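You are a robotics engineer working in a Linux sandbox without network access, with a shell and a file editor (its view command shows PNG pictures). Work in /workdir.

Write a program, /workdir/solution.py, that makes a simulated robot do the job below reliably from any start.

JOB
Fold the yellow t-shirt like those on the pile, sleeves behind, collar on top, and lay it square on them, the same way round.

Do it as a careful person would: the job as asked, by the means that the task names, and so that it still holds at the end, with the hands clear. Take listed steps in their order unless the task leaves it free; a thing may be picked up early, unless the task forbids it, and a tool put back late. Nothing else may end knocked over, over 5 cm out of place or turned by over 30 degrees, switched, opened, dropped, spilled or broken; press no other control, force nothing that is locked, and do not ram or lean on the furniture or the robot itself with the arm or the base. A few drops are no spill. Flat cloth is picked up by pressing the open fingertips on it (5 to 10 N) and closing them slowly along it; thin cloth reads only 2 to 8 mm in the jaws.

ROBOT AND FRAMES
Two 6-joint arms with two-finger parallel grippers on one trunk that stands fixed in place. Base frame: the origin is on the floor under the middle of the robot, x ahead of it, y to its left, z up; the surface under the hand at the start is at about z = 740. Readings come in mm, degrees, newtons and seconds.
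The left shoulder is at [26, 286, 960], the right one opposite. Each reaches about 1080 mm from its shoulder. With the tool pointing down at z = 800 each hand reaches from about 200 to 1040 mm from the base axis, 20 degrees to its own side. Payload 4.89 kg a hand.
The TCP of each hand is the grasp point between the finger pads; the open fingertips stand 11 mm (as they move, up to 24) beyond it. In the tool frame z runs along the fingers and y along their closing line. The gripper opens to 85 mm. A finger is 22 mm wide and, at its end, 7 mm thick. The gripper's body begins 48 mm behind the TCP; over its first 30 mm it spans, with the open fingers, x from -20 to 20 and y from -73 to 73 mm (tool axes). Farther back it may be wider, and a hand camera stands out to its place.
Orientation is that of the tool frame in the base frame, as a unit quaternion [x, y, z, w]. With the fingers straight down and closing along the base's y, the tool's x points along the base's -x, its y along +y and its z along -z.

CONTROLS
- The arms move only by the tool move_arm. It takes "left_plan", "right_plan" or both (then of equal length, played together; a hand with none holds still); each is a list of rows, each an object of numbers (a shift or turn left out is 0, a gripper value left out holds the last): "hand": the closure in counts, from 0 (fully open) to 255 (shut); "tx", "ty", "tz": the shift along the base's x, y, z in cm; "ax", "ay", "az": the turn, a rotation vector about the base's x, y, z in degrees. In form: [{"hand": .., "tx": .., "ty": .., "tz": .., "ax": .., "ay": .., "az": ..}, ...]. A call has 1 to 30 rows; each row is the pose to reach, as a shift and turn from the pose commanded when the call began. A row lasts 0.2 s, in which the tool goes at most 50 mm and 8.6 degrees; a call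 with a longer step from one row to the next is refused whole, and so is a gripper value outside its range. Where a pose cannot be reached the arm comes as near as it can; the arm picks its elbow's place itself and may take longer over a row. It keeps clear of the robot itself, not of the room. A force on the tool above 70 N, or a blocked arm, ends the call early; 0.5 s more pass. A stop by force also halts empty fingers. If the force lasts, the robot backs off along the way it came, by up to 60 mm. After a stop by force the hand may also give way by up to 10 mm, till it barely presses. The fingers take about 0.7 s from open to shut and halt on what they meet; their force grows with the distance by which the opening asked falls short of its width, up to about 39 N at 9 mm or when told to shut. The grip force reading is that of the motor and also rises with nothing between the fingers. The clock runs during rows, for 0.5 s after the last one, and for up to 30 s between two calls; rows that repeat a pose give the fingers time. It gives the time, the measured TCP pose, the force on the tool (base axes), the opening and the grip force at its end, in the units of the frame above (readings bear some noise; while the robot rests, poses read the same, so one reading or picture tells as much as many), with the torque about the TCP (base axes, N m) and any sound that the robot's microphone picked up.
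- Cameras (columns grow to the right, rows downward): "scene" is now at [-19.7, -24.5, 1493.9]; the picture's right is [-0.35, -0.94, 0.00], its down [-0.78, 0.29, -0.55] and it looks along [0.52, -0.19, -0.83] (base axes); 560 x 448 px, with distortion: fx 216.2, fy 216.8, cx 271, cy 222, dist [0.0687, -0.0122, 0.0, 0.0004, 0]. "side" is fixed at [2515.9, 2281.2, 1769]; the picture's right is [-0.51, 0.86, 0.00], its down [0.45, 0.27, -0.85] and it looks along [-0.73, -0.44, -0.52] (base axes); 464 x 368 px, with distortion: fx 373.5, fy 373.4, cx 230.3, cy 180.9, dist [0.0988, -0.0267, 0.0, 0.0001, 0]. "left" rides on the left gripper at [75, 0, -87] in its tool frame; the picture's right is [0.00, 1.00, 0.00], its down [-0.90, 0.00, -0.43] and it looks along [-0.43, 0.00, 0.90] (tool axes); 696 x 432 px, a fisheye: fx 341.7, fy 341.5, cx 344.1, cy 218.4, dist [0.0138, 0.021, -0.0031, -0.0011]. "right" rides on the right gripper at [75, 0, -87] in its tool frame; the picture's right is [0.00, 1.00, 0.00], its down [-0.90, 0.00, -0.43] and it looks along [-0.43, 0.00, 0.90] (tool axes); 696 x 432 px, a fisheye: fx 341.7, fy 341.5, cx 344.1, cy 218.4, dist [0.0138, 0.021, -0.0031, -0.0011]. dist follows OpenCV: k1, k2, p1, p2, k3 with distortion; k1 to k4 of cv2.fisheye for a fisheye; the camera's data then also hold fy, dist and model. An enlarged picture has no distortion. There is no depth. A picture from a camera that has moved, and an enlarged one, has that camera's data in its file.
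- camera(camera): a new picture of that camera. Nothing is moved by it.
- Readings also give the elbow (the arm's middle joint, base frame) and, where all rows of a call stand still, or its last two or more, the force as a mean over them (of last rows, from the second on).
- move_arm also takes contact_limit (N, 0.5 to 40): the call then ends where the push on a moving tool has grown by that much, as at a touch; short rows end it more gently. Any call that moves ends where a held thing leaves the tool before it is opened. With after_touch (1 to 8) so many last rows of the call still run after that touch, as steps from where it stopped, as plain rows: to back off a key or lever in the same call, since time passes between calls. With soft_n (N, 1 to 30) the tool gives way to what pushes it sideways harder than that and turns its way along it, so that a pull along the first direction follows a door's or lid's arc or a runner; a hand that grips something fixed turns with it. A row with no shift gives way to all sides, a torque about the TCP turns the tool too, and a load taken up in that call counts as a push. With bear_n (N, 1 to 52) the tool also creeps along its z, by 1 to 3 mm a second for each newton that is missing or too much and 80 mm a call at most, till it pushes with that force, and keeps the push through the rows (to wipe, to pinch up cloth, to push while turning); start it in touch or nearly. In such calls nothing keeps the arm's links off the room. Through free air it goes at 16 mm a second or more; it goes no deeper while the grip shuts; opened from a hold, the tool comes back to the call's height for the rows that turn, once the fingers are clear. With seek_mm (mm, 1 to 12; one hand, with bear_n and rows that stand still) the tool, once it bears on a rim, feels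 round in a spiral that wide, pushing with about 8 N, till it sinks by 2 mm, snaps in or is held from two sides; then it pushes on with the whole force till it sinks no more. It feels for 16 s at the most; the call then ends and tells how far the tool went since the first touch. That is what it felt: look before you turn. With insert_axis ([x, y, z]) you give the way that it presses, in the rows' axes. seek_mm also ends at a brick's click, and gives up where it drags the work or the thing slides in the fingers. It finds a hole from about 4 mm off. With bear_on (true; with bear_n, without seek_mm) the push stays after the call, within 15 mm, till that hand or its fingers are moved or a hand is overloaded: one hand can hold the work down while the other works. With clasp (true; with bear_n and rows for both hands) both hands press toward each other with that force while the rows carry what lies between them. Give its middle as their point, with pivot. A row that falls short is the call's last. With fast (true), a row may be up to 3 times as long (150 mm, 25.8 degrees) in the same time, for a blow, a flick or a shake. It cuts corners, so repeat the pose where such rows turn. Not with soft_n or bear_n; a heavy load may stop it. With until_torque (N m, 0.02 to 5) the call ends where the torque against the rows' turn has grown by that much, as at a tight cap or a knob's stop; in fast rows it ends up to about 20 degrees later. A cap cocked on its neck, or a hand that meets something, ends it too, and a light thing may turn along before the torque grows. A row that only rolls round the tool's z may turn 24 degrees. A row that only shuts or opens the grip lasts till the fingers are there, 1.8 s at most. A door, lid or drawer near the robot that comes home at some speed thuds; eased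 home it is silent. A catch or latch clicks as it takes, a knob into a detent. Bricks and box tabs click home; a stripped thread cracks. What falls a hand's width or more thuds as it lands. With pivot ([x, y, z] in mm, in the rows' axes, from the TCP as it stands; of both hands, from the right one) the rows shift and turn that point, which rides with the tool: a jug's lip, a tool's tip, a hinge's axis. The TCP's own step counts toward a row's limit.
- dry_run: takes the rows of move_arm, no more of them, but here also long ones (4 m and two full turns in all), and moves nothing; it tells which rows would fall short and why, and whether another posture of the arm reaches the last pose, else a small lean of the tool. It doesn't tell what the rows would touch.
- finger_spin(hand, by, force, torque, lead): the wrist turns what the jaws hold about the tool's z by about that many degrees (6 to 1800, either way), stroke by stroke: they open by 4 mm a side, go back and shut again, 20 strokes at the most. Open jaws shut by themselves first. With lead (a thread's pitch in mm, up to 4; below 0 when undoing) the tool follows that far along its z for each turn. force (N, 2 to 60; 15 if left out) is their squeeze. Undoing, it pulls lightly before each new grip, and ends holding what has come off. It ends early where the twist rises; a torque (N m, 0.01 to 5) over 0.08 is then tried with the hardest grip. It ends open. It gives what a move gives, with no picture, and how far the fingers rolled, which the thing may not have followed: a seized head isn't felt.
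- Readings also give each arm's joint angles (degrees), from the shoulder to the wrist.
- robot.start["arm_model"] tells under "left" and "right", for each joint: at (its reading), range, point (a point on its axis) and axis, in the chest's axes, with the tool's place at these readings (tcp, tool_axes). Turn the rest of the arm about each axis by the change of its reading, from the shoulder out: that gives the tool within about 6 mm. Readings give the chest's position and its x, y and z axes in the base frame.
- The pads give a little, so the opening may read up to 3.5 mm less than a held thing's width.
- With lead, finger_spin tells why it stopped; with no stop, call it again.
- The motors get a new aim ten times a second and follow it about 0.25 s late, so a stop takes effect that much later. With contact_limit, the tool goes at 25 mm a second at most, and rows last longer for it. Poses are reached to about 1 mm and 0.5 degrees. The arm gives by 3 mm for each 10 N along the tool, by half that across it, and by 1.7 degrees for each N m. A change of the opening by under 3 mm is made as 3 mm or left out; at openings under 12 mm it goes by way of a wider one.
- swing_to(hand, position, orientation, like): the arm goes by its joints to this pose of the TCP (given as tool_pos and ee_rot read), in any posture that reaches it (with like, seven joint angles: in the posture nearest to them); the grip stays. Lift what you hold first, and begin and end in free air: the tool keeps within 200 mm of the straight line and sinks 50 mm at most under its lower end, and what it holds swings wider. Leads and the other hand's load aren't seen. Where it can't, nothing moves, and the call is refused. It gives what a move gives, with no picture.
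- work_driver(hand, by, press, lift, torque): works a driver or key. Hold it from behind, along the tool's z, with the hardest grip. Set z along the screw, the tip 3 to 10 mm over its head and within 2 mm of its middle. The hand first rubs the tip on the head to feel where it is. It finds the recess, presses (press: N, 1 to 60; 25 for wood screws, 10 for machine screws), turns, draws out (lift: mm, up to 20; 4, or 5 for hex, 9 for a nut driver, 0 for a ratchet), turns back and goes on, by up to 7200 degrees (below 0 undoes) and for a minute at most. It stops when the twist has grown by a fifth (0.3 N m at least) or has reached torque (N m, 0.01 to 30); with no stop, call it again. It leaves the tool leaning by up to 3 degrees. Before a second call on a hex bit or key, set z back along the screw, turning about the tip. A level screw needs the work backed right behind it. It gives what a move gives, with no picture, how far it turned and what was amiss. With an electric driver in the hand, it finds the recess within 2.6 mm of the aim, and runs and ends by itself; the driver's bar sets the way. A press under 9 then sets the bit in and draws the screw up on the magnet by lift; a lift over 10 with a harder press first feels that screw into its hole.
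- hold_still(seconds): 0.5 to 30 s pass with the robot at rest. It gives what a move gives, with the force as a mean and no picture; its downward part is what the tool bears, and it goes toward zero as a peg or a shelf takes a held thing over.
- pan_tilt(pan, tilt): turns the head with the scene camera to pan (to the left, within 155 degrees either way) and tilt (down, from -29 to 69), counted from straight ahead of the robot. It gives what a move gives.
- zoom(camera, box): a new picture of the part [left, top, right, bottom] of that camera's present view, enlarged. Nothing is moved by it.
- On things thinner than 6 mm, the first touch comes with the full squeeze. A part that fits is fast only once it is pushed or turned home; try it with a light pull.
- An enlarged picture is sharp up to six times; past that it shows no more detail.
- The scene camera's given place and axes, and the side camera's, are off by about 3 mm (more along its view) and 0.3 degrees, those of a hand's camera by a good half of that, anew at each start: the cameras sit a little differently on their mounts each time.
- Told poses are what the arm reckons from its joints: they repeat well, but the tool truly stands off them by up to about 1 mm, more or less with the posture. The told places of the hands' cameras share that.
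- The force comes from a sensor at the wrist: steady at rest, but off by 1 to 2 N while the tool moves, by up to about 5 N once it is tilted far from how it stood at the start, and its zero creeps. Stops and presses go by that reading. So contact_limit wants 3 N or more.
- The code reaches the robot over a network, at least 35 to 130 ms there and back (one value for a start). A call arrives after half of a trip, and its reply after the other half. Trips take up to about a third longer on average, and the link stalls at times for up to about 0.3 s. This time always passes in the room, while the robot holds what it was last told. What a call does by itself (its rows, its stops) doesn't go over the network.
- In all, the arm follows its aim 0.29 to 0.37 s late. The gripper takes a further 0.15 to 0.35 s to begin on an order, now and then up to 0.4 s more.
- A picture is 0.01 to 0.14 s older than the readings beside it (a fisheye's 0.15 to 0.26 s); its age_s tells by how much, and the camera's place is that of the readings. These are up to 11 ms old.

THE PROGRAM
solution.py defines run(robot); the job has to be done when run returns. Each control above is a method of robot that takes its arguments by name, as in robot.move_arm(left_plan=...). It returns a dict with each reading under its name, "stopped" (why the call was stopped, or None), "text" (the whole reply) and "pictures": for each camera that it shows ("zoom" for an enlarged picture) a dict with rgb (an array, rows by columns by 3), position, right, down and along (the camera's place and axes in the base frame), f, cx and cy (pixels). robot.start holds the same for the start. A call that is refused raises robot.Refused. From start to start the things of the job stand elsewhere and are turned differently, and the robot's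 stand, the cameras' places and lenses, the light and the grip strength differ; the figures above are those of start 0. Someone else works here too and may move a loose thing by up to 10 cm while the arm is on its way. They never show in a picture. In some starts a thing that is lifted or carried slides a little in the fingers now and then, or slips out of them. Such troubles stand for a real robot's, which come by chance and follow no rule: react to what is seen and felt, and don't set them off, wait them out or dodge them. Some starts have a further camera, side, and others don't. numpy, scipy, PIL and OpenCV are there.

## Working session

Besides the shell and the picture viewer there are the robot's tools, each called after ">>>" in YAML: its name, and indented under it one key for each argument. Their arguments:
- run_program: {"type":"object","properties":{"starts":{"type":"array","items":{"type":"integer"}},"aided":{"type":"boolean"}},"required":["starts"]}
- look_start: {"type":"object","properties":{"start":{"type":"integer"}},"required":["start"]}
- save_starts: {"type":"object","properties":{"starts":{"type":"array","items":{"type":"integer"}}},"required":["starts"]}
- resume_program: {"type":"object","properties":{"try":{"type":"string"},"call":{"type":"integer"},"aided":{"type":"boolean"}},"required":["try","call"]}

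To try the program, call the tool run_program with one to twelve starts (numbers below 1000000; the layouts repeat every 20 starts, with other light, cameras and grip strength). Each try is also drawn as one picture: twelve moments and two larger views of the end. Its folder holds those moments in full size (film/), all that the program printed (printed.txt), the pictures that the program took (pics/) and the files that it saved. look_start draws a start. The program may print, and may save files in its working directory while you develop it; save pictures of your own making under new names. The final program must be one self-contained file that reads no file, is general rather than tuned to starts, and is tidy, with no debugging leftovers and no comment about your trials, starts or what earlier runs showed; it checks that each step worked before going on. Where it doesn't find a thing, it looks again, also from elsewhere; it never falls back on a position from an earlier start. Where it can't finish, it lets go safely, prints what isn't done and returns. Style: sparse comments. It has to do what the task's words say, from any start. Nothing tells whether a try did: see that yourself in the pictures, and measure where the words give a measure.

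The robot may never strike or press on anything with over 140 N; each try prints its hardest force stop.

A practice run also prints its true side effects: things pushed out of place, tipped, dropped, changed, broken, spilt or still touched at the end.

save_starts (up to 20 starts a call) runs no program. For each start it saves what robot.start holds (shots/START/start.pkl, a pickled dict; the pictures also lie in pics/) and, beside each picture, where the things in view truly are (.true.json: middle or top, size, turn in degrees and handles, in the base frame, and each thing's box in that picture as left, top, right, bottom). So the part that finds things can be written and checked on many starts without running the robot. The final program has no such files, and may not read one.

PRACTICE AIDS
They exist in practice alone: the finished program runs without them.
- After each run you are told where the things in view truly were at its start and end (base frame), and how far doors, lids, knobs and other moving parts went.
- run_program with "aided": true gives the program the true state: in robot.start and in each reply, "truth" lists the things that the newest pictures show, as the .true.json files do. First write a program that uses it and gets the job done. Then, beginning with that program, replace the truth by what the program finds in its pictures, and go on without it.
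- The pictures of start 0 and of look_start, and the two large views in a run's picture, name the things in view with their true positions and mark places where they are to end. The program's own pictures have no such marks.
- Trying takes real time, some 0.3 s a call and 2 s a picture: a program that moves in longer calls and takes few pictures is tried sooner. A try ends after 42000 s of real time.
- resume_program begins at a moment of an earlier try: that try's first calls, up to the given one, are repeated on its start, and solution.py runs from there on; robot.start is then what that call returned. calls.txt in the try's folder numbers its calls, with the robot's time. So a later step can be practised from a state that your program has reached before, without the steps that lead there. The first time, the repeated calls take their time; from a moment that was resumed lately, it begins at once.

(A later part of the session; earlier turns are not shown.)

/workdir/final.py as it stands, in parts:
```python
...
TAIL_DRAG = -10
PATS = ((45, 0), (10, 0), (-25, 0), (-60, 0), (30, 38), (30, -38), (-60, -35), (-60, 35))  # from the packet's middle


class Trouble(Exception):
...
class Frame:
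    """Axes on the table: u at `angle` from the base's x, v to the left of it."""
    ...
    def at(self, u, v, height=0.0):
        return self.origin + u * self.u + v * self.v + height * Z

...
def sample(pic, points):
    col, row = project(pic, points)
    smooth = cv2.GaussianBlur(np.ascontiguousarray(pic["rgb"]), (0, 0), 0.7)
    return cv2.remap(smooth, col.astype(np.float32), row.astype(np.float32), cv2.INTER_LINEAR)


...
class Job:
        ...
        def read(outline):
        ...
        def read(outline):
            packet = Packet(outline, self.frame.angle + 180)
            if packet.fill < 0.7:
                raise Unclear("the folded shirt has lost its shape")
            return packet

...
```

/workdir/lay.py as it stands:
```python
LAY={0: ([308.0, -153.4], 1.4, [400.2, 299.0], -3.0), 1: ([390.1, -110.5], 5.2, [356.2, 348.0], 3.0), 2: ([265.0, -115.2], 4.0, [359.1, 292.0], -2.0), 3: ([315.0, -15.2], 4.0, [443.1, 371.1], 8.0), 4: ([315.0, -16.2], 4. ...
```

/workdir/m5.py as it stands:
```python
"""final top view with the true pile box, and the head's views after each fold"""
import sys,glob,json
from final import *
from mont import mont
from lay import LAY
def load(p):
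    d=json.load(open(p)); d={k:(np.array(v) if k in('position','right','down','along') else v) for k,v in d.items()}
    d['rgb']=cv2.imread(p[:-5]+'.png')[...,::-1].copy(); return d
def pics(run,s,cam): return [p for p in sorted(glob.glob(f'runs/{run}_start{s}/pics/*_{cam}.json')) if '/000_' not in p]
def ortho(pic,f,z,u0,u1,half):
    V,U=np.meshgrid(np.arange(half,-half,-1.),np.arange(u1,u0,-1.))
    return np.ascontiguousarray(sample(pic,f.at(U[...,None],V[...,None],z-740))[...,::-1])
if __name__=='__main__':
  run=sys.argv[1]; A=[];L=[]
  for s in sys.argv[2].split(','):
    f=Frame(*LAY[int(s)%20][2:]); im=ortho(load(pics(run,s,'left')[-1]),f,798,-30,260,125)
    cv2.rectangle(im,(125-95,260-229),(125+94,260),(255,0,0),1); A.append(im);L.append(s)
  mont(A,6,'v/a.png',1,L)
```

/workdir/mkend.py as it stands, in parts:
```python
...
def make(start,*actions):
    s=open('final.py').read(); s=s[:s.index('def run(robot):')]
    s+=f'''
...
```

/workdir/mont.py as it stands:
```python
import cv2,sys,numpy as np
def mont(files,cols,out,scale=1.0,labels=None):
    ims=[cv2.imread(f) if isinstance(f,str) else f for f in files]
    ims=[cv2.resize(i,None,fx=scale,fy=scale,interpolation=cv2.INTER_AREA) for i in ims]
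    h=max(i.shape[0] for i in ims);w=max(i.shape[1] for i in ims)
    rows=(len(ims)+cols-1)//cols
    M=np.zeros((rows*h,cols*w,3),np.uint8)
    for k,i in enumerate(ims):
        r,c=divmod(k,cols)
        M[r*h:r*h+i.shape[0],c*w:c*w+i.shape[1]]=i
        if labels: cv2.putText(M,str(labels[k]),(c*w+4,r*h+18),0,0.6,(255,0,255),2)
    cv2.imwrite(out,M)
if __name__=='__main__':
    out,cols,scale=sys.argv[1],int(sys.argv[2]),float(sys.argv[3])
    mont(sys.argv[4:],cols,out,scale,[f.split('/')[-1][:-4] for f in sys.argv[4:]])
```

View /workdir/v/a.png

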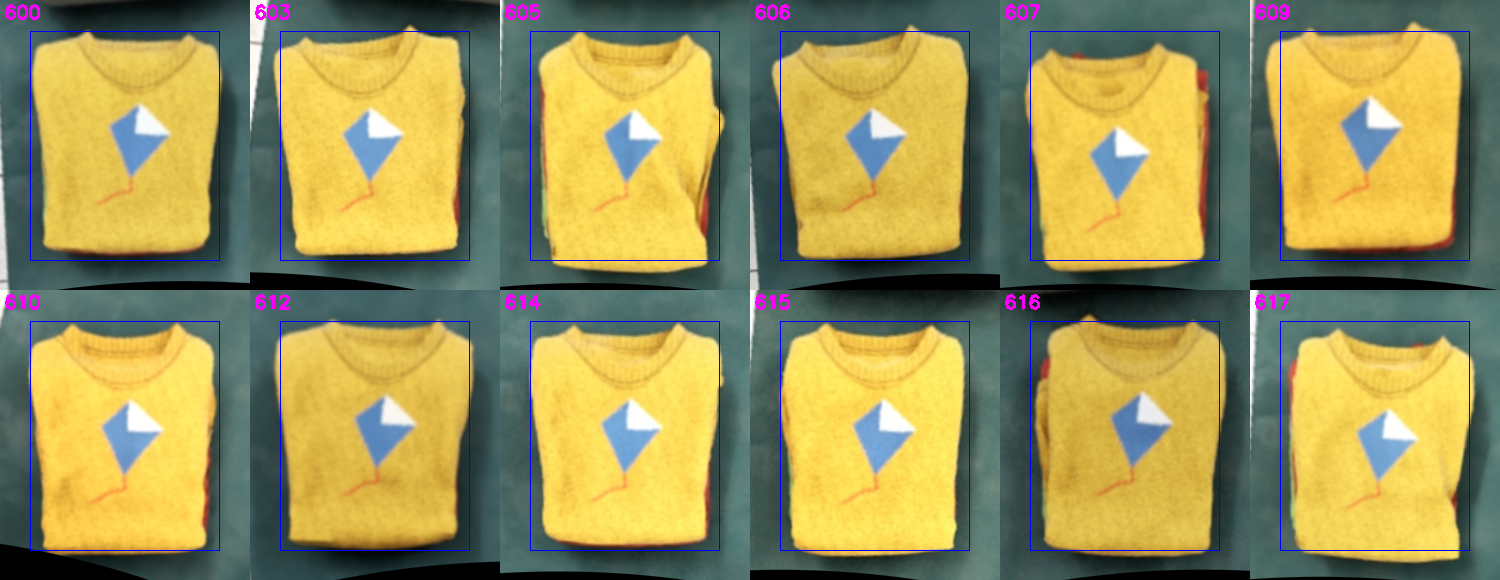

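```bash
cd /workdir && cp final.py final_070.py && python3 -c "
import mkend
mkend.make(605)
"; head -12 m11.py m10.py | cut -c1-200
```

```text
==> m11.py <==
"""before/after: top view, height map, head zoom"""
from m9 import *
A=[];L=[]
for r in sys.argv[1].split(','):
  for d in sorted(glob.glob(f'runs/{r}_start*')):
    run,s=d[5:].split('_start'); f=Frame(*LAY[int(s)%20][2:]); Zs=pics(run,s,'zoom')
    n=int(sys.argv[2]) if len(sys.argv)>2 else 2
    for k in range(-3*n,0,3):
        p1,p2,p3=(load(Zs[k+i]) for i in range(3))
        im=ortho(p2,f,800,-30,260,125); m=coloured(im[...,::-1],'yellow'); m=cv2.morphologyEx(m.astype('u1'),cv2.MORPH_OPEN,np.ones((5,5)))
        c=max(cv2.findContours(m,0,1)[0],key=cv2.contourArea); m=cv2.fillPoly(np.zeros_like(m),[c],1)
        h,_=height_map(p1,p2,f); hm=cv2.applyColorMap(np.clip((h-782)*255/40,0,255).astype('u1'),cv2.COLORMAP_JET); mm=cv2.erode(m,np.ones((15,15)))>0; hm[~mm]=0

==> m10.py <==
"""whole strip after both sides, and packet on the table, with +-85 lines"""
from m5 import *
A=[];B=[];L=[]
for run,ss in [a.split(':') for a in sys.argv[1:]]:
  for s in ss.split(','):
    Zs=[load(p) for p in pics(run,s,'zoom')]; ok=[]
    for z in Zs:
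        try: o=Plan(z,746,*FIELD).outline('yellow'); ok.append((z,o,cv2.contourArea(o.astype('f4')),np.ptp(o,axis=0)))
        except Unclear: pass
    z,o,_,_=[x for x in ok if x[3][1]<280 and x[3][0]>400][-1]
    pk=Packet(o,180+LAY[int(s)%20][1]); g=pk.frame.moved(pk.length,0,180)
    a=ortho(z,g,746,-10,470,110)
```

>>> resume_program:
  try: "070_start605"
  call: 151

```text
start 605: the program ran to its end; ended at 188 s after 11 calls; force stops 0; side effects: none; picture: runs/071_start605/film.png
truly, at the start (base frame, mm): yellow t-shirt middle [540.0, 2.0, 742.0], its own corners (two of the hem, then the upper outer ends) [[758.0, 185.0, 742.0], [783.0, -147.0, 742.0], [444.0, -259.0, 743.0], [407.0, 245.0, 743.0]], the middle of its top edge [338.0, -14.0, 742.0], 100% lying open; folded t-shirt middle [546.0, 440.0, 771.0], turned -88.0 degrees; jam jar middle [593.0, -359.0, 773.0], turned -90.0 degrees; folded t-shirt middle [556.0, 444.0, 750.0], turned -91.0 degrees; jar clip middle [438.0, -364.0, 760.0], turned -84.0 degrees; jam jar middle [514.0, -402.0, 773.0], turned -90.0 degrees; washing basket middle [840.0, 415.0, 777.0], turned -88.0 degrees; jam jar middle [593.0, -445.0, 773.0], turned -90.0 degrees; jar clip middle [359.0, -412.0, 760.0], turned -97.0 degrees; jar clip middle [438.0, -460.0, 760.0], turned -94.0 degrees; jam jar middle [514.0, -488.0, 773.0], turned -90.0 degrees; jam jar middle [593.0, -531.0, 773.0], turned -90.0 degrees; jar clip middle [359.0, -508.0, 760.0], turned -87.0 degrees; jar clip middle [438.0, -556.0, 760.0], turned -81.0 degrees
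truly, at the end (base frame, mm): yellow t-shirt middle [540.0, 431.0, 794.0], its own corners (two of the hem, then the upper outer ends) [[605.0, 505.0, 787.0], [608.0, 413.0, 790.0], [598.0, 477.0, 792.0], [597.0, 364.0, 789.0]], the middle of its top edge [670.0, 420.0, 772.0], 28% lying open; jam jar middle [593.0, -359.0, 773.0], turned -90.0 degrees; jam jar middle [514.0, -402.0, 773.0], turned -90.0 degrees; jam jar middle [593.0, -445.0, 773.0], turned -90.0 degrees; folded t-shirt middle [546.0, 440.0, 771.0], turned -88.0 degrees; folded t-shirt middle [556.0, 444.0, 750.0], turned -91.0 degrees; jam jar middle [514.0, -488.0, 773.0], turned -90.0 degrees; jar clip middle [438.0, -364.0, 760.0], turned -84.0 degrees; jam jar middle [593.0, -531.0, 773.0], turned -90.0 degrees; jar clip middle [438.0, -460.0, 760.0], turned -94.0 degrees; jar clip middle [359.0, -412.0, 760.0], turned -97.0 degrees; washing basket middle [840.0, 415.0, 777.0], turned -88.0 degrees; jar clip middle [438.0, -556.0, 760.0], turned -81.0 degrees; jar clip middle [359.0, -508.0, 760.0], turned -87.0 degrees
```

```bash
cd /workdir && cp final.py solution.py && python3 - <<'EOF'
from m5 import *
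Z_=[load(p)['rgb'][...,::-1] for p in pics('071',605,'zoom')]
cv2.imwrite('v/b.png',np.hstack([cv2.resize(z,(int(z.shape[1]*520/z.shape[0]),520),interpolation=cv2.INTER_CUBIC) for z in Z_]))
EOF
```

```text
(no output)
```

View /workdir/v/b.png

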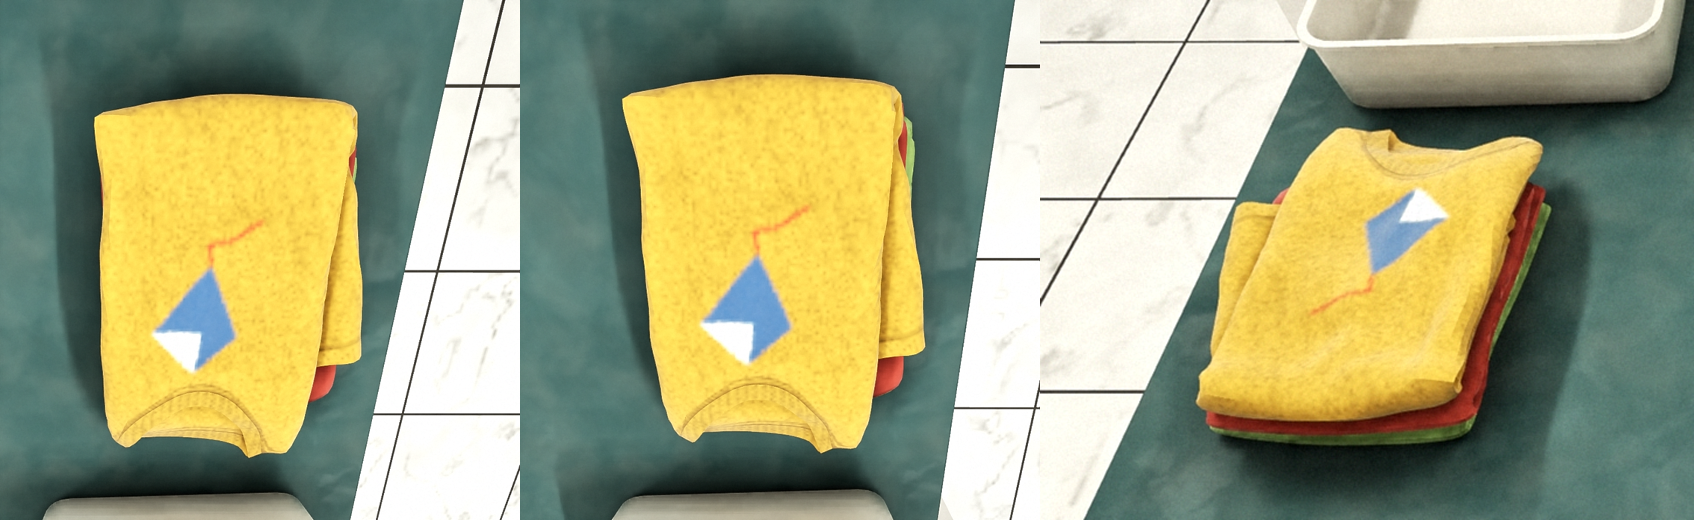

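```bash
cd /workdir && cmp final.py solution.py && cmp solution.py runs/070_start605/solution.py && echo same; ls runs/070_start605/film; python3 - <<'EOF'
from m5 import *
A=[]
for s in (605,617):
    f=Frame(*LAY[s%20][2:])
    for p in pics('070',s,'left')[-2:]:
        V,U=np.meshgrid(np.arange(125,-125,-.6),np.arange(255,-25,-.6))
        a=np.ascontiguousarray(sample(load(p),f.at(U[...,None],V[...,None],57))[...,::-1]); cv2.putText(a,str(s),(4,18),0,0.6,(255,0,255),2); A.append(a)
cv2.imwrite('v/b.png',np.hstack(A))
EOF
```

```text
same
00_0s.png
01_9s.png
02_21s.png
03_44s.png
04_57s.png
05_74s.png
06_89s.png
07_101s.png
08_112s.png
09_139s.png
10_165s.png
11_185s.png
```

View /workdir/v/b.png

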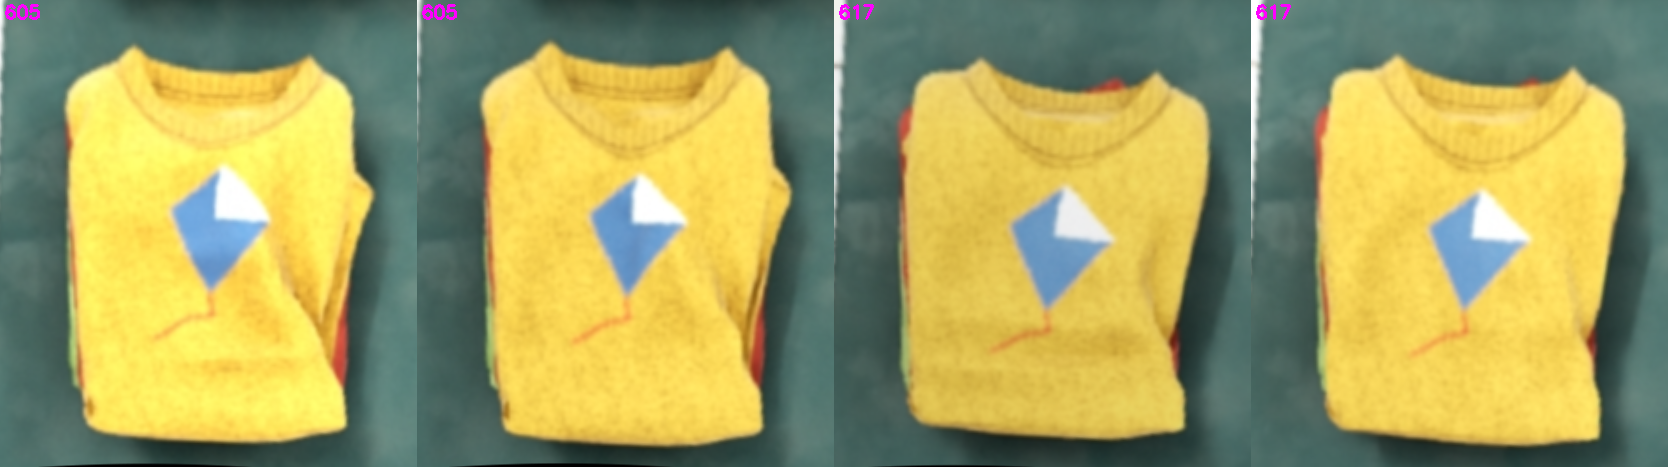

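View /workdir/runs/070_start605/film.png

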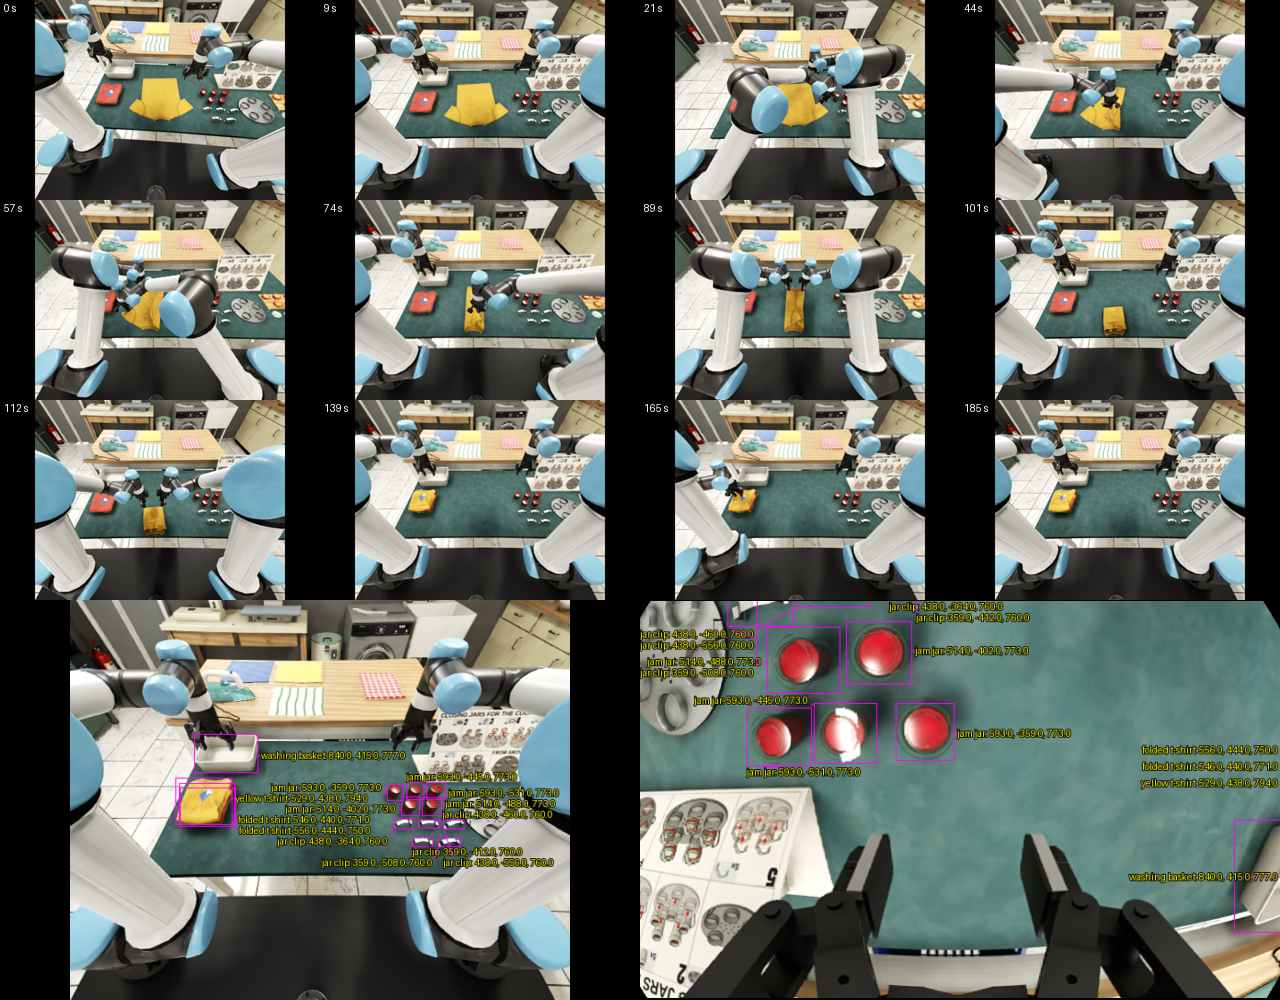

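```bash
cd /workdir && python3 - <<'EOF'
s=open('final.py').read()
old="PATS = ((45, 0), (10, 0), (-25, 0), (-60, 0), (30, 38), (30, -38), (-60, -35), (-60, 35))  # from the packet's middle\n"
new="""PATS = ((45, 0), (10, 0), (-25, 0), (-60, 0), (30, 38), (30, -38),
        (-20, -40), (-20, 40), (-60, 35), (-60, -35))  # from the packet's middle
"""
assert s.count(old)==1
open('final.py','w').write(s.replace(old,new))
EOF
cp final.py solution.py && python3 -c "import solution; print(solution.PATS)"
```

```text
((45, 0), (10, 0), (-25, 0), (-60, 0), (30, 38), (30, -38), (-20, -40), (-20, 40), (-60, 35), (-60, -35))
```

>>> run_program:
  starts: [700,701,702,704,705,708,709,711,713,717,718,719]

```text
start 700: the program ran to its end; ended at 196 s after 160 calls; force stops 0; side effects: none; picture: runs/072_start700/film.png
truly, at the start (base frame, mm): yellow t-shirt middle [528.0, -148.0, 742.0], its own corners (two of the hem, then the upper outer ends) [[755.0, 24.0, 742.0], [763.0, -309.0, 742.0], [420.0, -403.0, 743.0], [407.0, 101.0, 743.0]], the middle of its top edge [325.0, -153.0, 742.0], 100% lying open; jam jar middle [543.0, -509.0, 773.0], turned -90.0 degrees; jam jar middle [464.0, -552.0, 773.0], turned -90.0 degrees; jar clip middle [388.0, -514.0, 760.0], turned -84.0 degrees; jam jar middle [543.0, -595.0, 773.0], turned -90.0 degrees; washing basket middle [790.0, 265.0, 777.0], turned -88.0 degrees; folded t-shirt middle [514.0, 293.0, 771.0], turned -93.0 degrees; jam jar middle [464.0, -638.0, 773.0], turned -90.0 degrees; jar clip middle [388.0, -610.0, 760.0], turned -94.0 degrees; folded t-shirt middle [524.0, 293.0, 750.0], turned -95.0 degrees; jar clip middle [309.0, -562.0, 760.0], turned -97.0 degrees; jam jar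 middle [543.0, -681.0, 773.0], turned -90.0 degrees; jar clip middle [309.0, -658.0, 760.0], turned -87.0 degrees; jar clip middle [388.0, -706.0, 760.0], turned -81.0 degrees
truly, at the end (base frame, mm): yellow t-shirt middle [510.0, 293.0, 794.0], its own corners (two of the hem, then the upper outer ends) [[589.0, 338.0, 786.0], [591.0, 238.0, 787.0], [556.0, 343.0, 791.0], [573.0, 245.0, 800.0]], the middle of its top edge [631.0, 281.0, 781.0], 29% lying open; folded t-shirt middle [514.0, 293.0, 771.0], turned -93.0 degrees; folded t-shirt middle [524.0, 293.0, 750.0], turned -95.0 degrees; jam jar middle [543.0, -509.0, 773.0], turned -90.0 degrees; washing basket middle [790.0, 265.0, 777.0], turned -88.0 degrees; jam jar middle [464.0, -552.0, 773.0], turned -90.0 degrees; jam jar middle [543.0, -595.0, 773.0], turned -90.0 degrees; jar clip middle [388.0, -514.0, 760.0], turned -84.0 degrees; jam jar middle [464.0, -638.0, 773.0], turned -90.0 degrees; jam jar middle [543.0, -681.0, 773.0], turned -90.0 degrees; jar clip middle [388.0, -610.0, 760.0], turned -94.0 degrees; jar clip middle [309.0, -562.0, 760.0], turned -97.0 degrees
The shirt measures 234 x 184 mm, the pile 218 x 177 mm; edges within 15 mm, turned by -0 degrees.

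start 701: the program ran to its end; ended at 181 s after 160 calls; force stops 0; side effects: none; picture: runs/072_start701/film.png
truly, at the start (base frame, mm): yellow t-shirt middle [609.0, -91.0, 742.0], its own corners (two of the hem, then the upper outer ends) [[825.0, 96.0, 742.0], [854.0, -236.0, 742.0], [517.0, -352.0, 743.0], [472.0, 151.0, 743.0]], the middle of its top edge [407.0, -109.0, 742.0], 100% lying open; jam jar middle [643.0, -459.0, 773.0], turned -90.0 degrees; jar clip middle [488.0, -464.0, 760.0], turned -84.0 degrees; jam jar middle [564.0, -502.0, 773.0], turned -90.0 degrees; folded t-shirt middle [470.0, 354.0, 771.0], turned -87.0 degrees; folded t-shirt middle [481.0, 359.0, 750.0], turned -90.0 degrees; jam jar middle [643.0, -545.0, 773.0], turned -90.0 degrees; jar clip middle [409.0, -512.0, 760.0], turned -97.0 degrees; jar clip middle [488.0, -560.0, 760.0], turned -94.0 degrees; jam jar middle [564.0, -588.0, 773.0], turned -90.0 degrees; jam jar middle [643.0, -631.0, 773.0], turned -90.0 degrees; jar clip middle [409.0, -608.0, 760.0], turned -87.0 degrees
truly, at the end (base frame, mm): yellow t-shirt middle [463.0, 356.0, 794.0], its own corners (two of the hem, then the upper outer ends) [[536.0, 376.0, 794.0], [551.0, 310.0, 784.0], [499.0, 415.0, 791.0], [529.0, 309.0, 801.0]], the middle of its top edge [585.0, 352.0, 782.0], 27% lying open; jam jar middle [643.0, -459.0, 773.0], turned -90.0 degrees; folded t-shirt middle [470.0, 354.0, 771.0], turned -87.0 degrees; folded t-shirt middle [481.0, 359.0, 750.0], turned -90.0 degrees; jam jar middle [564.0, -502.0, 773.0], turned -90.0 degrees; jar clip middle [488.0, -464.0, 760.0], turned -84.0 degrees; jam jar middle [643.0, -545.0, 773.0], turned -90.0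 degrees; jam jar middle [564.0, -588.0, 773.0], turned -90.0 degrees; jar clip middle [488.0, -560.0, 760.0], turned -94.0 degrees; jar clip middle [409.0, -512.0, 760.0], turned -97.0 degrees; washing basket middle [890.0, 315.0, 777.0], turned -88.0 degrees; jam jar middle [643.0, -631.0, 773.0], turned -90.0 degrees; jar clip middle [409.0, -608.0, 760.0], turned -87.0 degrees; jar clip middle [488.0, -656.0, 760.0], turned -81.0 degrees
The shirt measures 228 x 174 mm, the pile 218 x 177 mm; edges within 11 mm, turned by -1 degrees.

start 702: the program ran to its end; ended at 174 s after 154 calls; force stops 0; side effects: none; picture: runs/072_start702/film.png
truly, at the start (base frame, mm): yellow t-shirt middle [484.0, -100.0, 742.0], its own corners (two of the hem, then the upper outer ends) [[703.0, 82.0, 742.0], [727.0, -250.0, 742.0], [387.0, -360.0, 743.0], [352.0, 143.0, 743.0]], the middle of its top edge [282.0, -115.0, 742.0], 100% lying open; folded t-shirt middle [473.0, 288.0, 771.0], turned -92.0 degrees; jam jar middle [543.0, -509.0, 773.0], turned -90.0 degrees; folded t-shirt middle [483.0, 288.0, 750.0], turned -95.0 degrees; washing basket middle [790.0, 265.0, 777.0], turned -88.0 degrees; jam jar middle [543.0, -595.0, 773.0], turned -90.0 degrees; jam jar middle [464.0, -552.0, 773.0], turned -90.0 degrees; jar clip middle [388.0, -514.0, 760.0], turned -84.0 degrees; jam jar middle [464.0, -638.0, 773.0], turned -90.0 degrees; jam jar middle [543.0, -681.0, 773.0], turned -90.0 degrees; jar clip middle [388.0, -610.0, 760.0], turned -94.0 degrees; jar clip middle [309.0, -562.0, 760.0], turned -97.0 degrees
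truly, at the end (base frame, mm): yellow t-shirt middle [464.0, 289.0, 793.0], its own corners (two of the hem, then the upper outer ends) [[563.0, 337.0, 791.0], [550.0, 274.0, 796.0], [500.0, 268.0, 794.0], [496.0, 222.0, 791.0]], the middle of its top edge [583.0, 282.0, 783.0], 26% lying open; folded t-shirt middle [473.0, 288.0, 771.0], turned -92.0 degrees; folded t-shirt middle [483.0, 288.0, 750.0], turned -95.0 degrees; jam jar middle [543.0, -509.0, 773.0], turned -90.0 degrees; washing basket middle [790.0, 265.0, 777.0], turned -88.0 degrees; jam jar middle [464.0, -552.0, 773.0], turned -90.0 degrees; jam jar middle [543.0, -595.0, 773.0], turned -90.0 degrees; jar clip middle [388.0, -514.0, 760.0], turned -84.0 degrees; jam jar middle [464.0, -638.0, 773.0], turned -90.0 degrees; jam jar middle [543.0, -681.0, 773.0], turned -90.0 degrees; jar clip middle [388.0, -610.0, 760.0], turned -94.0 degrees; jar clip middle [309.0, -562.0, 760.0], turned -97.0 degrees
The shirt measures 229 x 174 mm, the pile 219 x 177 mm; edges within 9 mm, turned by 2 degrees.

start 704: the program ran to its end; ended at 181 s after 156 calls; force stops 0; side effects: none; picture: runs/072_start704/film.png
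truly, at the start (base frame, mm): yellow t-shirt middle [534.0, 0.0, 742.0], its own corners (two of the hem, then the upper outer ends) [[753.0, 182.0, 742.0], [777.0, -150.0, 742.0], [437.0, -260.0, 743.0], [402.0, 243.0, 743.0]], the middle of its top edge [332.0, -14.0, 742.0], 100% lying open; jam jar middle [593.0, -409.0, 773.0], turned -90.0 degrees; jam jar middle [514.0, -452.0, 773.0], turned -90.0 degrees; jar clip middle [438.0, -414.0, 760.0], turned -84.0 degrees; folded t-shirt middle [528.0, 377.0, 771.0], turned -82.0 degrees; jam jar middle [593.0, -495.0, 773.0], turned -90.0 degrees; folded t-shirt middle [540.0, 387.0, 750.0], turned -85.0 degrees; jam jar middle [514.0, -538.0, 773.0], turned -90.0 degrees; jar clip middle [438.0, -510.0, 760.0], turned -94.0 degrees; jar clip middle [359.0, -462.0, 760.0], turned -97.0 degrees; jam jar middle [593.0, -581.0, 773.0], turned -90.0 degrees; jar clip middle [359.0, -558.0, 760.0], turned -87.0 degrees; jar clip middle [438.0, -606.0, 760.0], turned -81.0 degrees; washing basket middle [840.0, 365.0, 777.0], turned -88.0 degrees
truly, at the end (base frame, mm): yellow t-shirt middle [521.0, 385.0, 792.0], its own corners (two of the hem, then the upper outer ends) [[601.0, 487.0, 778.0], [610.0, 332.0, 785.0], [550.0, 447.0, 802.0], [595.0, 371.0, 786.0]], the middle of its top edge [641.0, 396.0, 783.0], 30% lying open; jam jar middle [593.0, -409.0, 773.0], turned -90.0 degrees; folded t-shirt middle [528.0, 377.0, 771.0], turned -82.0 degrees; folded t-shirt middle [540.0, 387.0, 750.0], turned -85.0 degrees; jam jar middle [514.0, -452.0, 773.0], turned -90.0 degrees; jam jar middle [593.0, -495.0, 773.0], turned -90.0 degrees; jar clip middle [438.0, -414.0, 760.0], turned -84.0 degrees; jam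 jar middle [514.0, -538.0, 773.0], turned -90.0 degrees; jam jar middle [593.0, -581.0, 773.0], turned -90.0 degrees; jar clip middle [438.0, -510.0, 760.0], turned -94.0 degrees; washing basket middle [840.0, 365.0, 777.0], turned -88.0 degrees; jar clip middle [359.0, -462.0, 760.0], turned -97.0 degrees; jar clip middle [438.0, -606.0, 760.0], turned -81.0 degrees; jar clip middle [359.0, -558.0, 760.0], turned -87.0 degrees
The shirt measures 240 x 188 mm, the pile 218 x 177 mm; edges within 24 mm, turned by 4 degrees.

start 705: the program ran to its end; ended at 180 s after 153 calls; force stops 0; side effects: none; picture: runs/072_start705/film.png
truly, at the start (base frame, mm): yellow t-shirt middle [540.0, 2.0, 742.0], its own corners (two of the hem, then the upper outer ends) [[758.0, 185.0, 742.0], [783.0, -147.0, 742.0], [444.0, -259.0, 743.0], [407.0, 245.0, 743.0]], the middle of its top edge [338.0, -14.0, 742.0], 100% lying open; jam jar middle [593.0, -359.0, 773.0], turned -90.0 degrees; folded t-shirt middle [546.0, 440.0, 771.0], turned -88.0 degrees; jam jar middle [514.0, -402.0, 773.0], turned -90.0 degrees; jam jar middle [593.0, -445.0, 773.0], turned -90.0 degrees; folded t-shirt middle [556.0, 444.0, 750.0], turned -91.0 degrees; jar clip middle [438.0, -364.0, 760.0], turned -84.0 degrees; jam jar middle [514.0, -488.0, 773.0], turned -90.0 degrees; jam jar middle [593.0, -531.0, 773.0], turned -90.0 degrees; jar clip middle [438.0, -460.0, 760.0], turned -94.0 degrees; jar clip middle [359.0, -412.0, 760.0], turned -97.0 degrees; washing basket middle [840.0, 415.0, 777.0], turned -88.0 degrees; jar clip middle [438.0, -556.0, 760.0], turned -81.0 degrees; jar clip middle [359.0, -508.0, 760.0], turned -87.0 degrees
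truly, at the end (base frame, mm): yellow t-shirt middle [543.0, 436.0, 794.0], its own corners (two of the hem, then the upper outer ends) [[621.0, 481.0, 788.0], [618.0, 380.0, 785.0], [599.0, 487.0, 798.0], [607.0, 377.0, 790.0]], the middle of its top edge [665.0, 422.0, 774.0], 28% lying open; jam jar middle [593.0, -359.0, 773.0], turned -90.0 degrees; jam jar middle [514.0, -402.0, 773.0], turned -90.0 degrees; jam jar middle [593.0, -445.0, 773.0], turned -90.0 degrees; folded t-shirt middle [546.0, 440.0, 771.0], turned -88.0 degrees; folded t-shirt middle [556.0, 444.0, 750.0], turned -91.0 degrees; jam jar middle [514.0, -488.0, 773.0], turned -90.0 degrees; jar clip middle [438.0, -364.0, 760.0], turned -84.0 degrees; jam jar middle [593.0, -531.0, 773.0], turned -90.0 degrees; jar clip middle [438.0, -460.0, 760.0], turned -94.0 degrees; jar clip middle [359.0, -412.0, 760.0], turned -97.0 degrees; washing basket middle [840.0, 415.0, 777.0], turned -88.0 degrees; jar clip middle [438.0, -556.0, 760.0], turned -81.0 degrees; jar clip middle [359.0, -508.0, 760.0], turned -87.0 degrees
The shirt measures 225 x 181 mm, the pile 218 x 176 mm; edges within 12 mm, turned by -1 degrees.
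Stopped: a layer sticks out by 15 mm. Not done: laying it square on the pile.

start 708: the program ran to its end; ended at 180 s after 156 calls; force stops 0; side effects: none; picture: runs/072_start708/film.png
truly, at the start (base frame, mm): yellow t-shirt middle [534.0, -50.0, 742.0], its own corners (two of the hem, then the upper outer ends) [[753.0, 132.0, 742.0], [777.0, -200.0, 742.0], [437.0, -310.0, 743.0], [402.0, 193.0, 743.0]], the middle of its top edge [332.0, -65.0, 742.0], 100% lying open; folded t-shirt middle [573.0, 309.0, 771.0], turned -88.0 degrees; folded t-shirt middle [583.0, 314.0, 750.0], turned -91.0 degrees; jam jar middle [593.0, -459.0, 773.0], turned -90.0 degrees; washing basket middle [840.0, 315.0, 777.0], turned -88.0 degrees; jam jar middle [514.0, -502.0, 773.0], turned -90.0 degrees; jar clip middle [438.0, -464.0, 760.0], turned -84.0 degrees; jam jar middle [593.0, -545.0, 773.0], turned -90.0 degrees; jam jar middle [514.0, -588.0, 773.0], turned -90.0 degrees; jar clip middle [359.0, -512.0, 760.0], turned -97.0 degrees; jar clip middle [438.0, -560.0, 760.0], turned -94.0 degrees
truly, at the end (base frame, mm): yellow t-shirt middle [574.0, 317.0, 793.0], its own corners (two of the hem, then the upper outer ends) [[658.0, 368.0, 783.0], [655.0, 274.0, 790.0], [620.0, 376.0, 798.0], [620.0, 260.0, 799.0]], the middle of its top edge [693.0, 321.0, 771.0], 28% lying open; folded t-shirt middle [573.0, 309.0, 771.0], turned -88.0 degrees; folded t-shirt middle [583.0, 314.0, 750.0], turned -91.0 degrees; jam jar middle [593.0, -459.0, 773.0], turned -90.0 degrees; jam jar middle [514.0, -502.0, 773.0], turned -90.0 degrees; jam jar middle [593.0, -545.0, 773.0], turned -90.0 degrees; jar clip middle [438.0, -464.0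, 760.0], turned -84.0 degrees; washing basket middle [840.0, 315.0, 777.0], turned -88.0 degrees; jam jar middle [514.0, -588.0, 773.0], turned -90.0 degrees; jar clip middle [438.0, -560.0, 760.0], turned -94.0 degrees; jam jar middle [593.0, -631.0, 773.0], turned -90.0 degrees; jar clip middle [359.0, -512.0, 760.0], turned -97.0 degrees; jar clip middle [438.0, -656.0, 760.0], turned -81.0 degrees; jar clip middle [359.0, -608.0, 760.0], turned -87.0 degrees
The shirt measures 226 x 180 mm, the pile 219 x 177 mm; edges within 18 mm, turned by 2 degrees.

start 709: the program ran to its end; ended at 189 s after 152 calls; force stops 0; side effects: none; picture: runs/072_start709/film.png
truly, at the start (base frame, mm): yellow t-shirt middle [634.0, 0.0, 742.0], its own corners (two of the hem, then the upper outer ends) [[853.0, 182.0, 742.0], [877.0, -150.0, 742.0], [537.0, -260.0, 743.0], [502.0, 243.0, 743.0]], the middle of its top edge [432.0, -15.0, 742.0], 100% lying open; folded t-shirt middle [623.0, 394.0, 771.0], turned -88.0 degrees; folded t-shirt middle [634.0, 399.0, 750.0], turned -90.0 degrees; jam jar middle [693.0, -409.0, 773.0], turned -90.0 degrees; jar clip middle [538.0, -414.0, 760.0], turned -84.0 degrees; jam jar middle [614.0, -452.0, 773.0], turned -90.0 degrees; jam jar middle [693.0, -495.0, 773.0], turned -90.0 degrees; jar clip middle [459.0, -462.0, 760.0], turned -97.0 degrees; jar clip middle [538.0, -510.0, 760.0], turned -94.0 degrees; jam jar middle [614.0, -538.0, 773.0], turned -90.0 degrees; jam jar middle [693.0, -581.0, 773.0], turned -90.0 degrees; jar clip middle [459.0, -558.0, 760.0], turned -87.0 degrees; jar clip middle [538.0, -606.0, 760.0], turned -81.0 degrees; washing basket middle [940.0, 365.0, 777.0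], turned -88.0 degrees
truly, at the end (base frame, mm): yellow t-shirt middle [624.0, 398.0, 794.0], its own corners (two of the hem, then the upper outer ends) [[711.0, 473.0, 785.0], [690.0, 351.0, 795.0], [677.0, 450.0, 795.0], [675.0, 360.0, 791.0]], the middle of its top edge [742.0, 405.0, 779.0], 29% lying open; folded t-shirt middle [623.0, 394.0, 771.0], turned -88.0 degrees; jam jar middle [693.0, -409.0, 773.0], turned -90.0 degrees; jam jar middle [614.0, -452.0, 773.0], turned -90.0 degrees; jar clip middle [538.0, -414.0, 760.0], turned -84.0 degrees; folded t-shirt middle [634.0, 399.0, 750.0], turned -90.0 degrees; jam jar middle [693.0, -495.0, 773.0], turned -90.0 degrees; jar clip middle [538.0, -510.0, 760.0], turned -94.0 degrees; jar clip middle [459.0, -462.0, 760.0], turned -97.0 degrees; jam jar middle [614.0, -538.0, 773.0], turned -90.0 degrees; jam jar middle [693.0, -581.0, 773.0], turned -90.0 degrees; jar clip middle [459.0, -558.0, 760.0], turned -87.0 degrees; jar clip middle [538.0, -606.0, 760.0], turned -81.0 degrees; washing basket middle [940.0, 365.0, 777.0], turned -88.0 degrees
The shirt measures 229 x 184 mm, the pile 218 x 177 mm; edges within 13 mm, turned by 0 degrees.

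start 711: the program ran to its end; ended at 189 s after 162 calls; force stops 0; side effects: none; picture: runs/072_start711/film.png
truly, at the start (base frame, mm): yellow t-shirt middle [555.0, -61.0, 742.0], its own corners (two of the hem, then the upper outer ends) [[754.0, 143.0, 742.0], [812.0, -185.0, 742.0], [486.0, -329.0, 743.0], [398.0, 167.0, 743.0]], the middle of its top edge [355.0, -96.0, 742.0], 100% lying open; folded t-shirt middle [465.0, 363.0, 771.0], turned -84.0 degrees; folded t-shirt middle [477.0, 372.0, 750.0], turned -86.0 degrees; jam jar middle [593.0, -409.0, 773.0], turned -90.0 degrees; jar clip middle [438.0, -414.0, 760.0], turned -84.0 degrees; jam jar middle [514.0, -452.0, 773.0], turned -90.0 degrees; washing basket middle [840.0, 365.0, 777.0], turned -88.0 degrees; jam jar middle [593.0, -495.0, 773.0], turned -90.0 degrees; jar clip middle [359.0, -462.0, 760.0], turned -97.0 degrees; jar clip middle [438.0, -510.0, 760.0], turned -94.0 degrees; jam jar middle [514.0, -538.0, 773.0], turned -90.0 degrees
truly, at the end (base frame, mm): yellow t-shirt middle [450.0, 371.0, 795.0], its own corners (two of the hem, then the upper outer ends) [[533.0, 407.0, 787.0], [534.0, 340.0, 786.0], [479.0, 439.0, 799.0], [520.0, 329.0, 800.0]], the middle of its top edge [566.0, 395.0, 783.0], 28% lying open; jam jar middle [593.0, -409.0, 773.0], turned -90.0 degrees; folded t-shirt middle [465.0, 363.0, 771.0], turned -84.0 degrees; jam jar middle [514.0, -452.0, 773.0], turned -90.0 degrees; jam jar middle [593.0, -495.0, 773.0], turned -90.0 degrees; folded t-shirt middle [477.0, 372.0, 750.0], turned -86.0 degrees; jar clip middle [438.0, -414.0, 760.0], turned -84.0 degrees; jam jar middle [514.0, -538.0, 773.0], turned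 -90.0 degrees; jam jar middle [593.0, -581.0, 773.0], turned -90.0 degrees; jar clip middle [438.0, -510.0, 760.0], turned -94.0 degrees; washing basket middle [840.0, 365.0, 777.0], turned -88.0 degrees; jar clip middle [359.0, -462.0, 760.0], turned -97.0 degrees; jar clip middle [438.0, -606.0, 760.0], turned -81.0 degrees; jar clip middle [359.0, -558.0, 760.0], turned -87.0 degrees
The shirt measures 230 x 179 mm, the pile 218 x 177 mm; edges within 16 mm, turned by 1 degrees.

start 713: the program ran to its end; ended at 171 s after 160 calls; force stops 0; side effects: none; picture: runs/072_start713/film.png
truly, at the start (base frame, mm): yellow t-shirt middle [589.0, -147.0, 742.0], its own corners (two of the hem, then the upper outer ends) [[804.0, 40.0, 742.0], [835.0, -292.0, 742.0], [498.0, -409.0, 743.0], [451.0, 93.0, 743.0]], the middle of its top edge [387.0, -166.0, 742.0], 100% lying open; folded t-shirt middle [499.0, 282.0, 771.0], turned -87.0 degrees; folded t-shirt middle [510.0, 287.0, 750.0], turned -90.0 degrees; jam jar middle [593.0, -509.0, 773.0], turned -90.0 degrees; jam jar middle [514.0, -552.0, 773.0], turned -90.0 degrees; jam jar middle [593.0, -595.0, 773.0], turned -90.0 degrees; washing basket middle [840.0, 265.0, 777.0], turned -88.0 degrees; jar clip middle [438.0, -514.0, 760.0], turned -84.0 degrees; jam jar middle [514.0, -638.0, 773.0], turned -90.0 degrees
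truly, at the end (base frame, mm): yellow t-shirt middle [481.0, 289.0, 793.0], its own corners (two of the hem, then the upper outer ends) [[571.0, 321.0, 792.0], [586.0, 254.0, 785.0], [486.0, 374.0, 792.0], [536.0, 232.0, 796.0]], the middle of its top edge [599.0, 309.0, 783.0], 26% lying open; folded t-shirt middle [497.0, 282.0, 771.0], turned -87.0 degrees; folded t-shirt middle [508.0, 287.0, 750.0], turned -90.0 degrees; jam jar middle [593.0, -509.0, 773.0], turned -90.0 degrees; jam jar middle [514.0, -552.0, 773.0], turned -90.0 degrees; jar clip middle [438.0, -514.0, 760.0], turned -84.0 degrees; washing basket middle [840.0, 265.0, 777.0], turned -88.0 degrees; jam jar middle [593.0, -595.0, 773.0], turned -90.0 degrees; jam jar middle [514.0, -638.0, 773.0], turned -90.0 degrees; jar clip middle [438.0, -610.0, 760.0], turned -94.0 degrees; jar clip middle [359.0, -562.0, 760.0], turned -97.0 degrees; jam jar middle [593.0, -681.0, 773.0], turned -90.0 degrees
The shirt measures 230 x 175 mm, the pile 218 x 177 mm; edges within 15 mm, turned by 3 degrees.

start 717: the program ran to its end; ended at 178 s after 151 calls; force stops 0; side effects: none; picture: runs/072_start717/film.png
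truly, at the start (base frame, mm): yellow t-shirt middle [559.0, 63.0, 742.0], its own corners (two of the hem, then the upper outer ends) [[778.0, 245.0, 742.0], [802.0, -87.0, 742.0], [462.0, -197.0, 742.0], [427.0, 306.0, 742.0]], the middle of its top edge [357.0, 48.0, 742.0], 100% lying open; jam jar middle [593.0, -309.0, 773.0], turned -90.0 degrees; folded t-shirt middle [516.0, 494.0, 771.0], turned -87.0 degrees; folded t-shirt middle [527.0, 499.0, 750.0], turned -90.0 degrees; jam jar middle [514.0, -352.0, 773.0], turned -90.0 degrees; jam jar middle [593.0, -395.0, 773.0], turned -90.0 degrees; jar clip middle [438.0, -314.0, 760.0], turned -84.0 degrees; washing basket middle [840.0, 465.0, 777.0], turned -88.0 degrees; jam jar middle [514.0, -438.0, 773.0], turned -90.0 degrees; jar clip middle [438.0, -410.0, 760.0], turned -94.0 degrees; jam jar middle [593.0, -481.0, 773.0], turned -90.0 degrees; jar clip middle [359.0, -362.0, 760.0], turned -97.0 degrees
truly, at the end (base frame, mm): yellow t-shirt middle [512.0, 493.0, 793.0], its own corners (two of the hem, then the upper outer ends) [[599.0, 555.0, 783.0], [603.0, 459.0, 788.0], [556.0, 550.0, 797.0], [581.0, 456.0, 797.0]], the middle of its top edge [629.0, 490.0, 783.0], 28% lying open; jam jar middle [593.0, -309.0, 773.0], turned -90.0 degrees; jam jar middle [593.0, -395.0, 773.0], turned -90.0 degrees; jam jar middle [514.0, -352.0, 773.0], turned -90.0 degrees; jam jar middle [514.0, -438.0, 773.0], turned -90.0 degrees; jam jar middle [593.0, -481.0, 773.0], turned -90.0 degrees; jar clip middle [438.0, -314.0, 760.0], turned -84.0 degrees; folded t-shirt middle [516.0, 494.0, 771.0], turned -87.0 degrees; jar clip middle [438.0, -410.0, 760.0], turned -94.0 degrees; folded t-shirt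 middle [527.0, 499.0, 750.0], turned -90.0 degrees; jar clip middle [438.0, -506.0, 760.0], turned -81.0 degrees; jar clip middle [359.0, -362.0, 760.0], turned -97.0 degrees; jar clip middle [359.0, -458.0, 760.0], turned -87.0 degrees; washing basket middle [840.0, 465.0, 777.0], turned -88.0 degrees; leaflet middle [769.0, -680.0, 873.0], turned -90.0 degrees
The shirt measures 234 x 178 mm, the pile 219 x 177 mm; edges within 13 mm, turned by -0 degrees.

start 718: the program ran to its end; ended at 179 s after 158 calls; force stops 0; side effects: none; picture: runs/072_start718/film.png
truly, at the start (base frame, mm): yellow t-shirt middle [534.0, 50.0, 742.0], its own corners (two of the hem, then the upper outer ends) [[753.0, 232.0, 742.0], [777.0, -100.0, 742.0], [437.0, -210.0, 743.0], [402.0, 293.0, 743.0]], the middle of its top edge [332.0, 35.0, 742.0], 100% lying open; folded t-shirt middle [514.0, 406.0, 771.0], turned -79.0 degrees; folded t-shirt middle [525.0, 419.0, 750.0], turned -81.0 degrees; washing basket middle [840.0, 415.0, 777.0], turned -88.0 degrees; jam jar middle [593.0, -359.0, 773.0], turned -90.0 degrees; jam jar middle [514.0, -402.0, 773.0], turned -90.0 degrees; jam jar middle [593.0, -445.0, 773.0], turned -90.0 degrees; jar clip middle [438.0, -364.0, 760.0], turned -84.0 degrees; jam jar middle [514.0, -488.0, 773.0], turned -90.0 degrees; jam jar middle [593.0, -531.0, 773.0], turned -90.0 degrees; jar clip middle [438.0, -460.0, 760.0], turned -94.0 degrees
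truly, at the end (base frame, mm): yellow t-shirt middle [503.0, 413.0, 795.0], its own corners (two of the hem, then the upper outer ends) [[571.0, 475.0, 790.0], [591.0, 407.0, 785.0], [539.0, 486.0, 800.0], [564.0, 367.0, 794.0]], the middle of its top edge [622.0, 450.0, 782.0], 27% lying open; jam jar middle [593.0, -359.0, 773.0], turned -90.0 degrees; jam jar middle [514.0, -402.0, 773.0], turned -90.0 degrees; jam jar middle [593.0, -445.0, 773.0], turned -90.0 degrees; folded t-shirt middle [514.0, 406.0, 771.0], turned -79.0 degrees; folded t-shirt middle [524.0, 419.0, 750.0], turned -81.0 degrees; jam jar middle [514.0, -488.0, 773.0], turned -90.0 degrees; jar clip middle [438.0, -364.0, 760.0], turned -84.0 degrees; jam jar middle [593.0, -531.0, 773.0], turned -90.0 degrees; jar clip middle [438.0, -460.0, 760.0], turned -94.0 degrees; jar clip middle [359.0, -412.0, 760.0], turned -97.0 degrees; washing basket middle [840.0, 415.0, 777.0], turned -88.0 degrees; jar clip middle [438.0, -556.0, 760.0], turned -81.0 degrees; jar clip middle [359.0, -508.0, 760.0], turned -87.0 degrees
The shirt measures 232 x 171 mm, the pile 219 x 177 mm; edges within 14 mm, turned by 6 degrees.

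start 719: the program ran to its end; ended at 192 s after 159 calls; force stops 0; side effects: none; picture: runs/072_start719/film.png
truly, at the start (base frame, mm): yellow t-shirt middle [513.0, -17.0, 742.0], its own corners (two of the hem, then the upper outer ends) [[730.0, 168.0, 742.0], [757.0, -163.0, 742.0], [419.0, -277.0, 743.0], [378.0, 226.0, 743.0]], the middle of its top edge [311.0, -33.0, 742.0], 100% lying open; washing basket middle [790.0, 415.0, 777.0], turned -88.0 degrees; jam jar middle [543.0, -359.0, 773.0], turned -90.0 degrees; folded t-shirt middle [466.0, 426.0, 771.0], turned -96.0 degrees; folded t-shirt middle [475.0, 423.0, 750.0], turned -98.0 degrees; jam jar middle [543.0, -445.0, 773.0], turned -90.0 degrees; jam jar middle [464.0, -402.0, 773.0], turned -90.0 degrees; jar clip middle [388.0, -364.0, 760.0], turned -84.0 degrees; jam jar middle [543.0, -531.0, 773.0], turned -90.0 degrees; jam jar middle [464.0, -488.0, 773.0], turned -90.0 degrees; jar clip middle [388.0, -460.0, 760.0], turned -94.0 degrees
truly, at the end (base frame, mm): yellow t-shirt middle [464.0, 426.0, 794.0], its own corners (two of the hem, then the upper outer ends) [[550.0, 463.0, 787.0], [544.0, 373.0, 786.0], [528.0, 469.0, 799.0], [505.0, 366.0, 801.0]], the middle of its top edge [582.0, 410.0, 779.0], 27% lying open; jam jar middle [543.0, -359.0, 773.0], turned -90.0 degrees; jam jar middle [543.0, -445.0, 773.0], turned -90.0 degrees; jam jar middle [464.0, -402.0, 773.0], turned -90.0 degrees; folded t-shirt middle [466.0, 426.0, 771.0], turned -96.0 degrees; folded t-shirt middle [475.0, 423.0, 750.0], turned -98.0 degrees; jam jar middle [464.0, -488.0, 773.0], turned -90.0 degrees; jam jar middle [543.0, -531.0, 773.0], turned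 -90.0 degrees; washing basket middle [790.0, 415.0, 777.0], turned -88.0 degrees; jar clip middle [388.0, -364.0, 760.0], turned -84.0 degrees; jar clip middle [388.0, -460.0, 760.0], turned -94.0 degrees; jar clip middle [309.0, -412.0, 760.0], turned -97.0 degrees; jar clip middle [388.0, -556.0, 760.0], turned -81.0 degrees; jar clip middle [309.0, -508.0, 760.0], turned -87.0 degrees
The shirt measures 230 x 177 mm, the pile 218 x 177 mm; edges within 15 mm, turned by -1 degrees.
```

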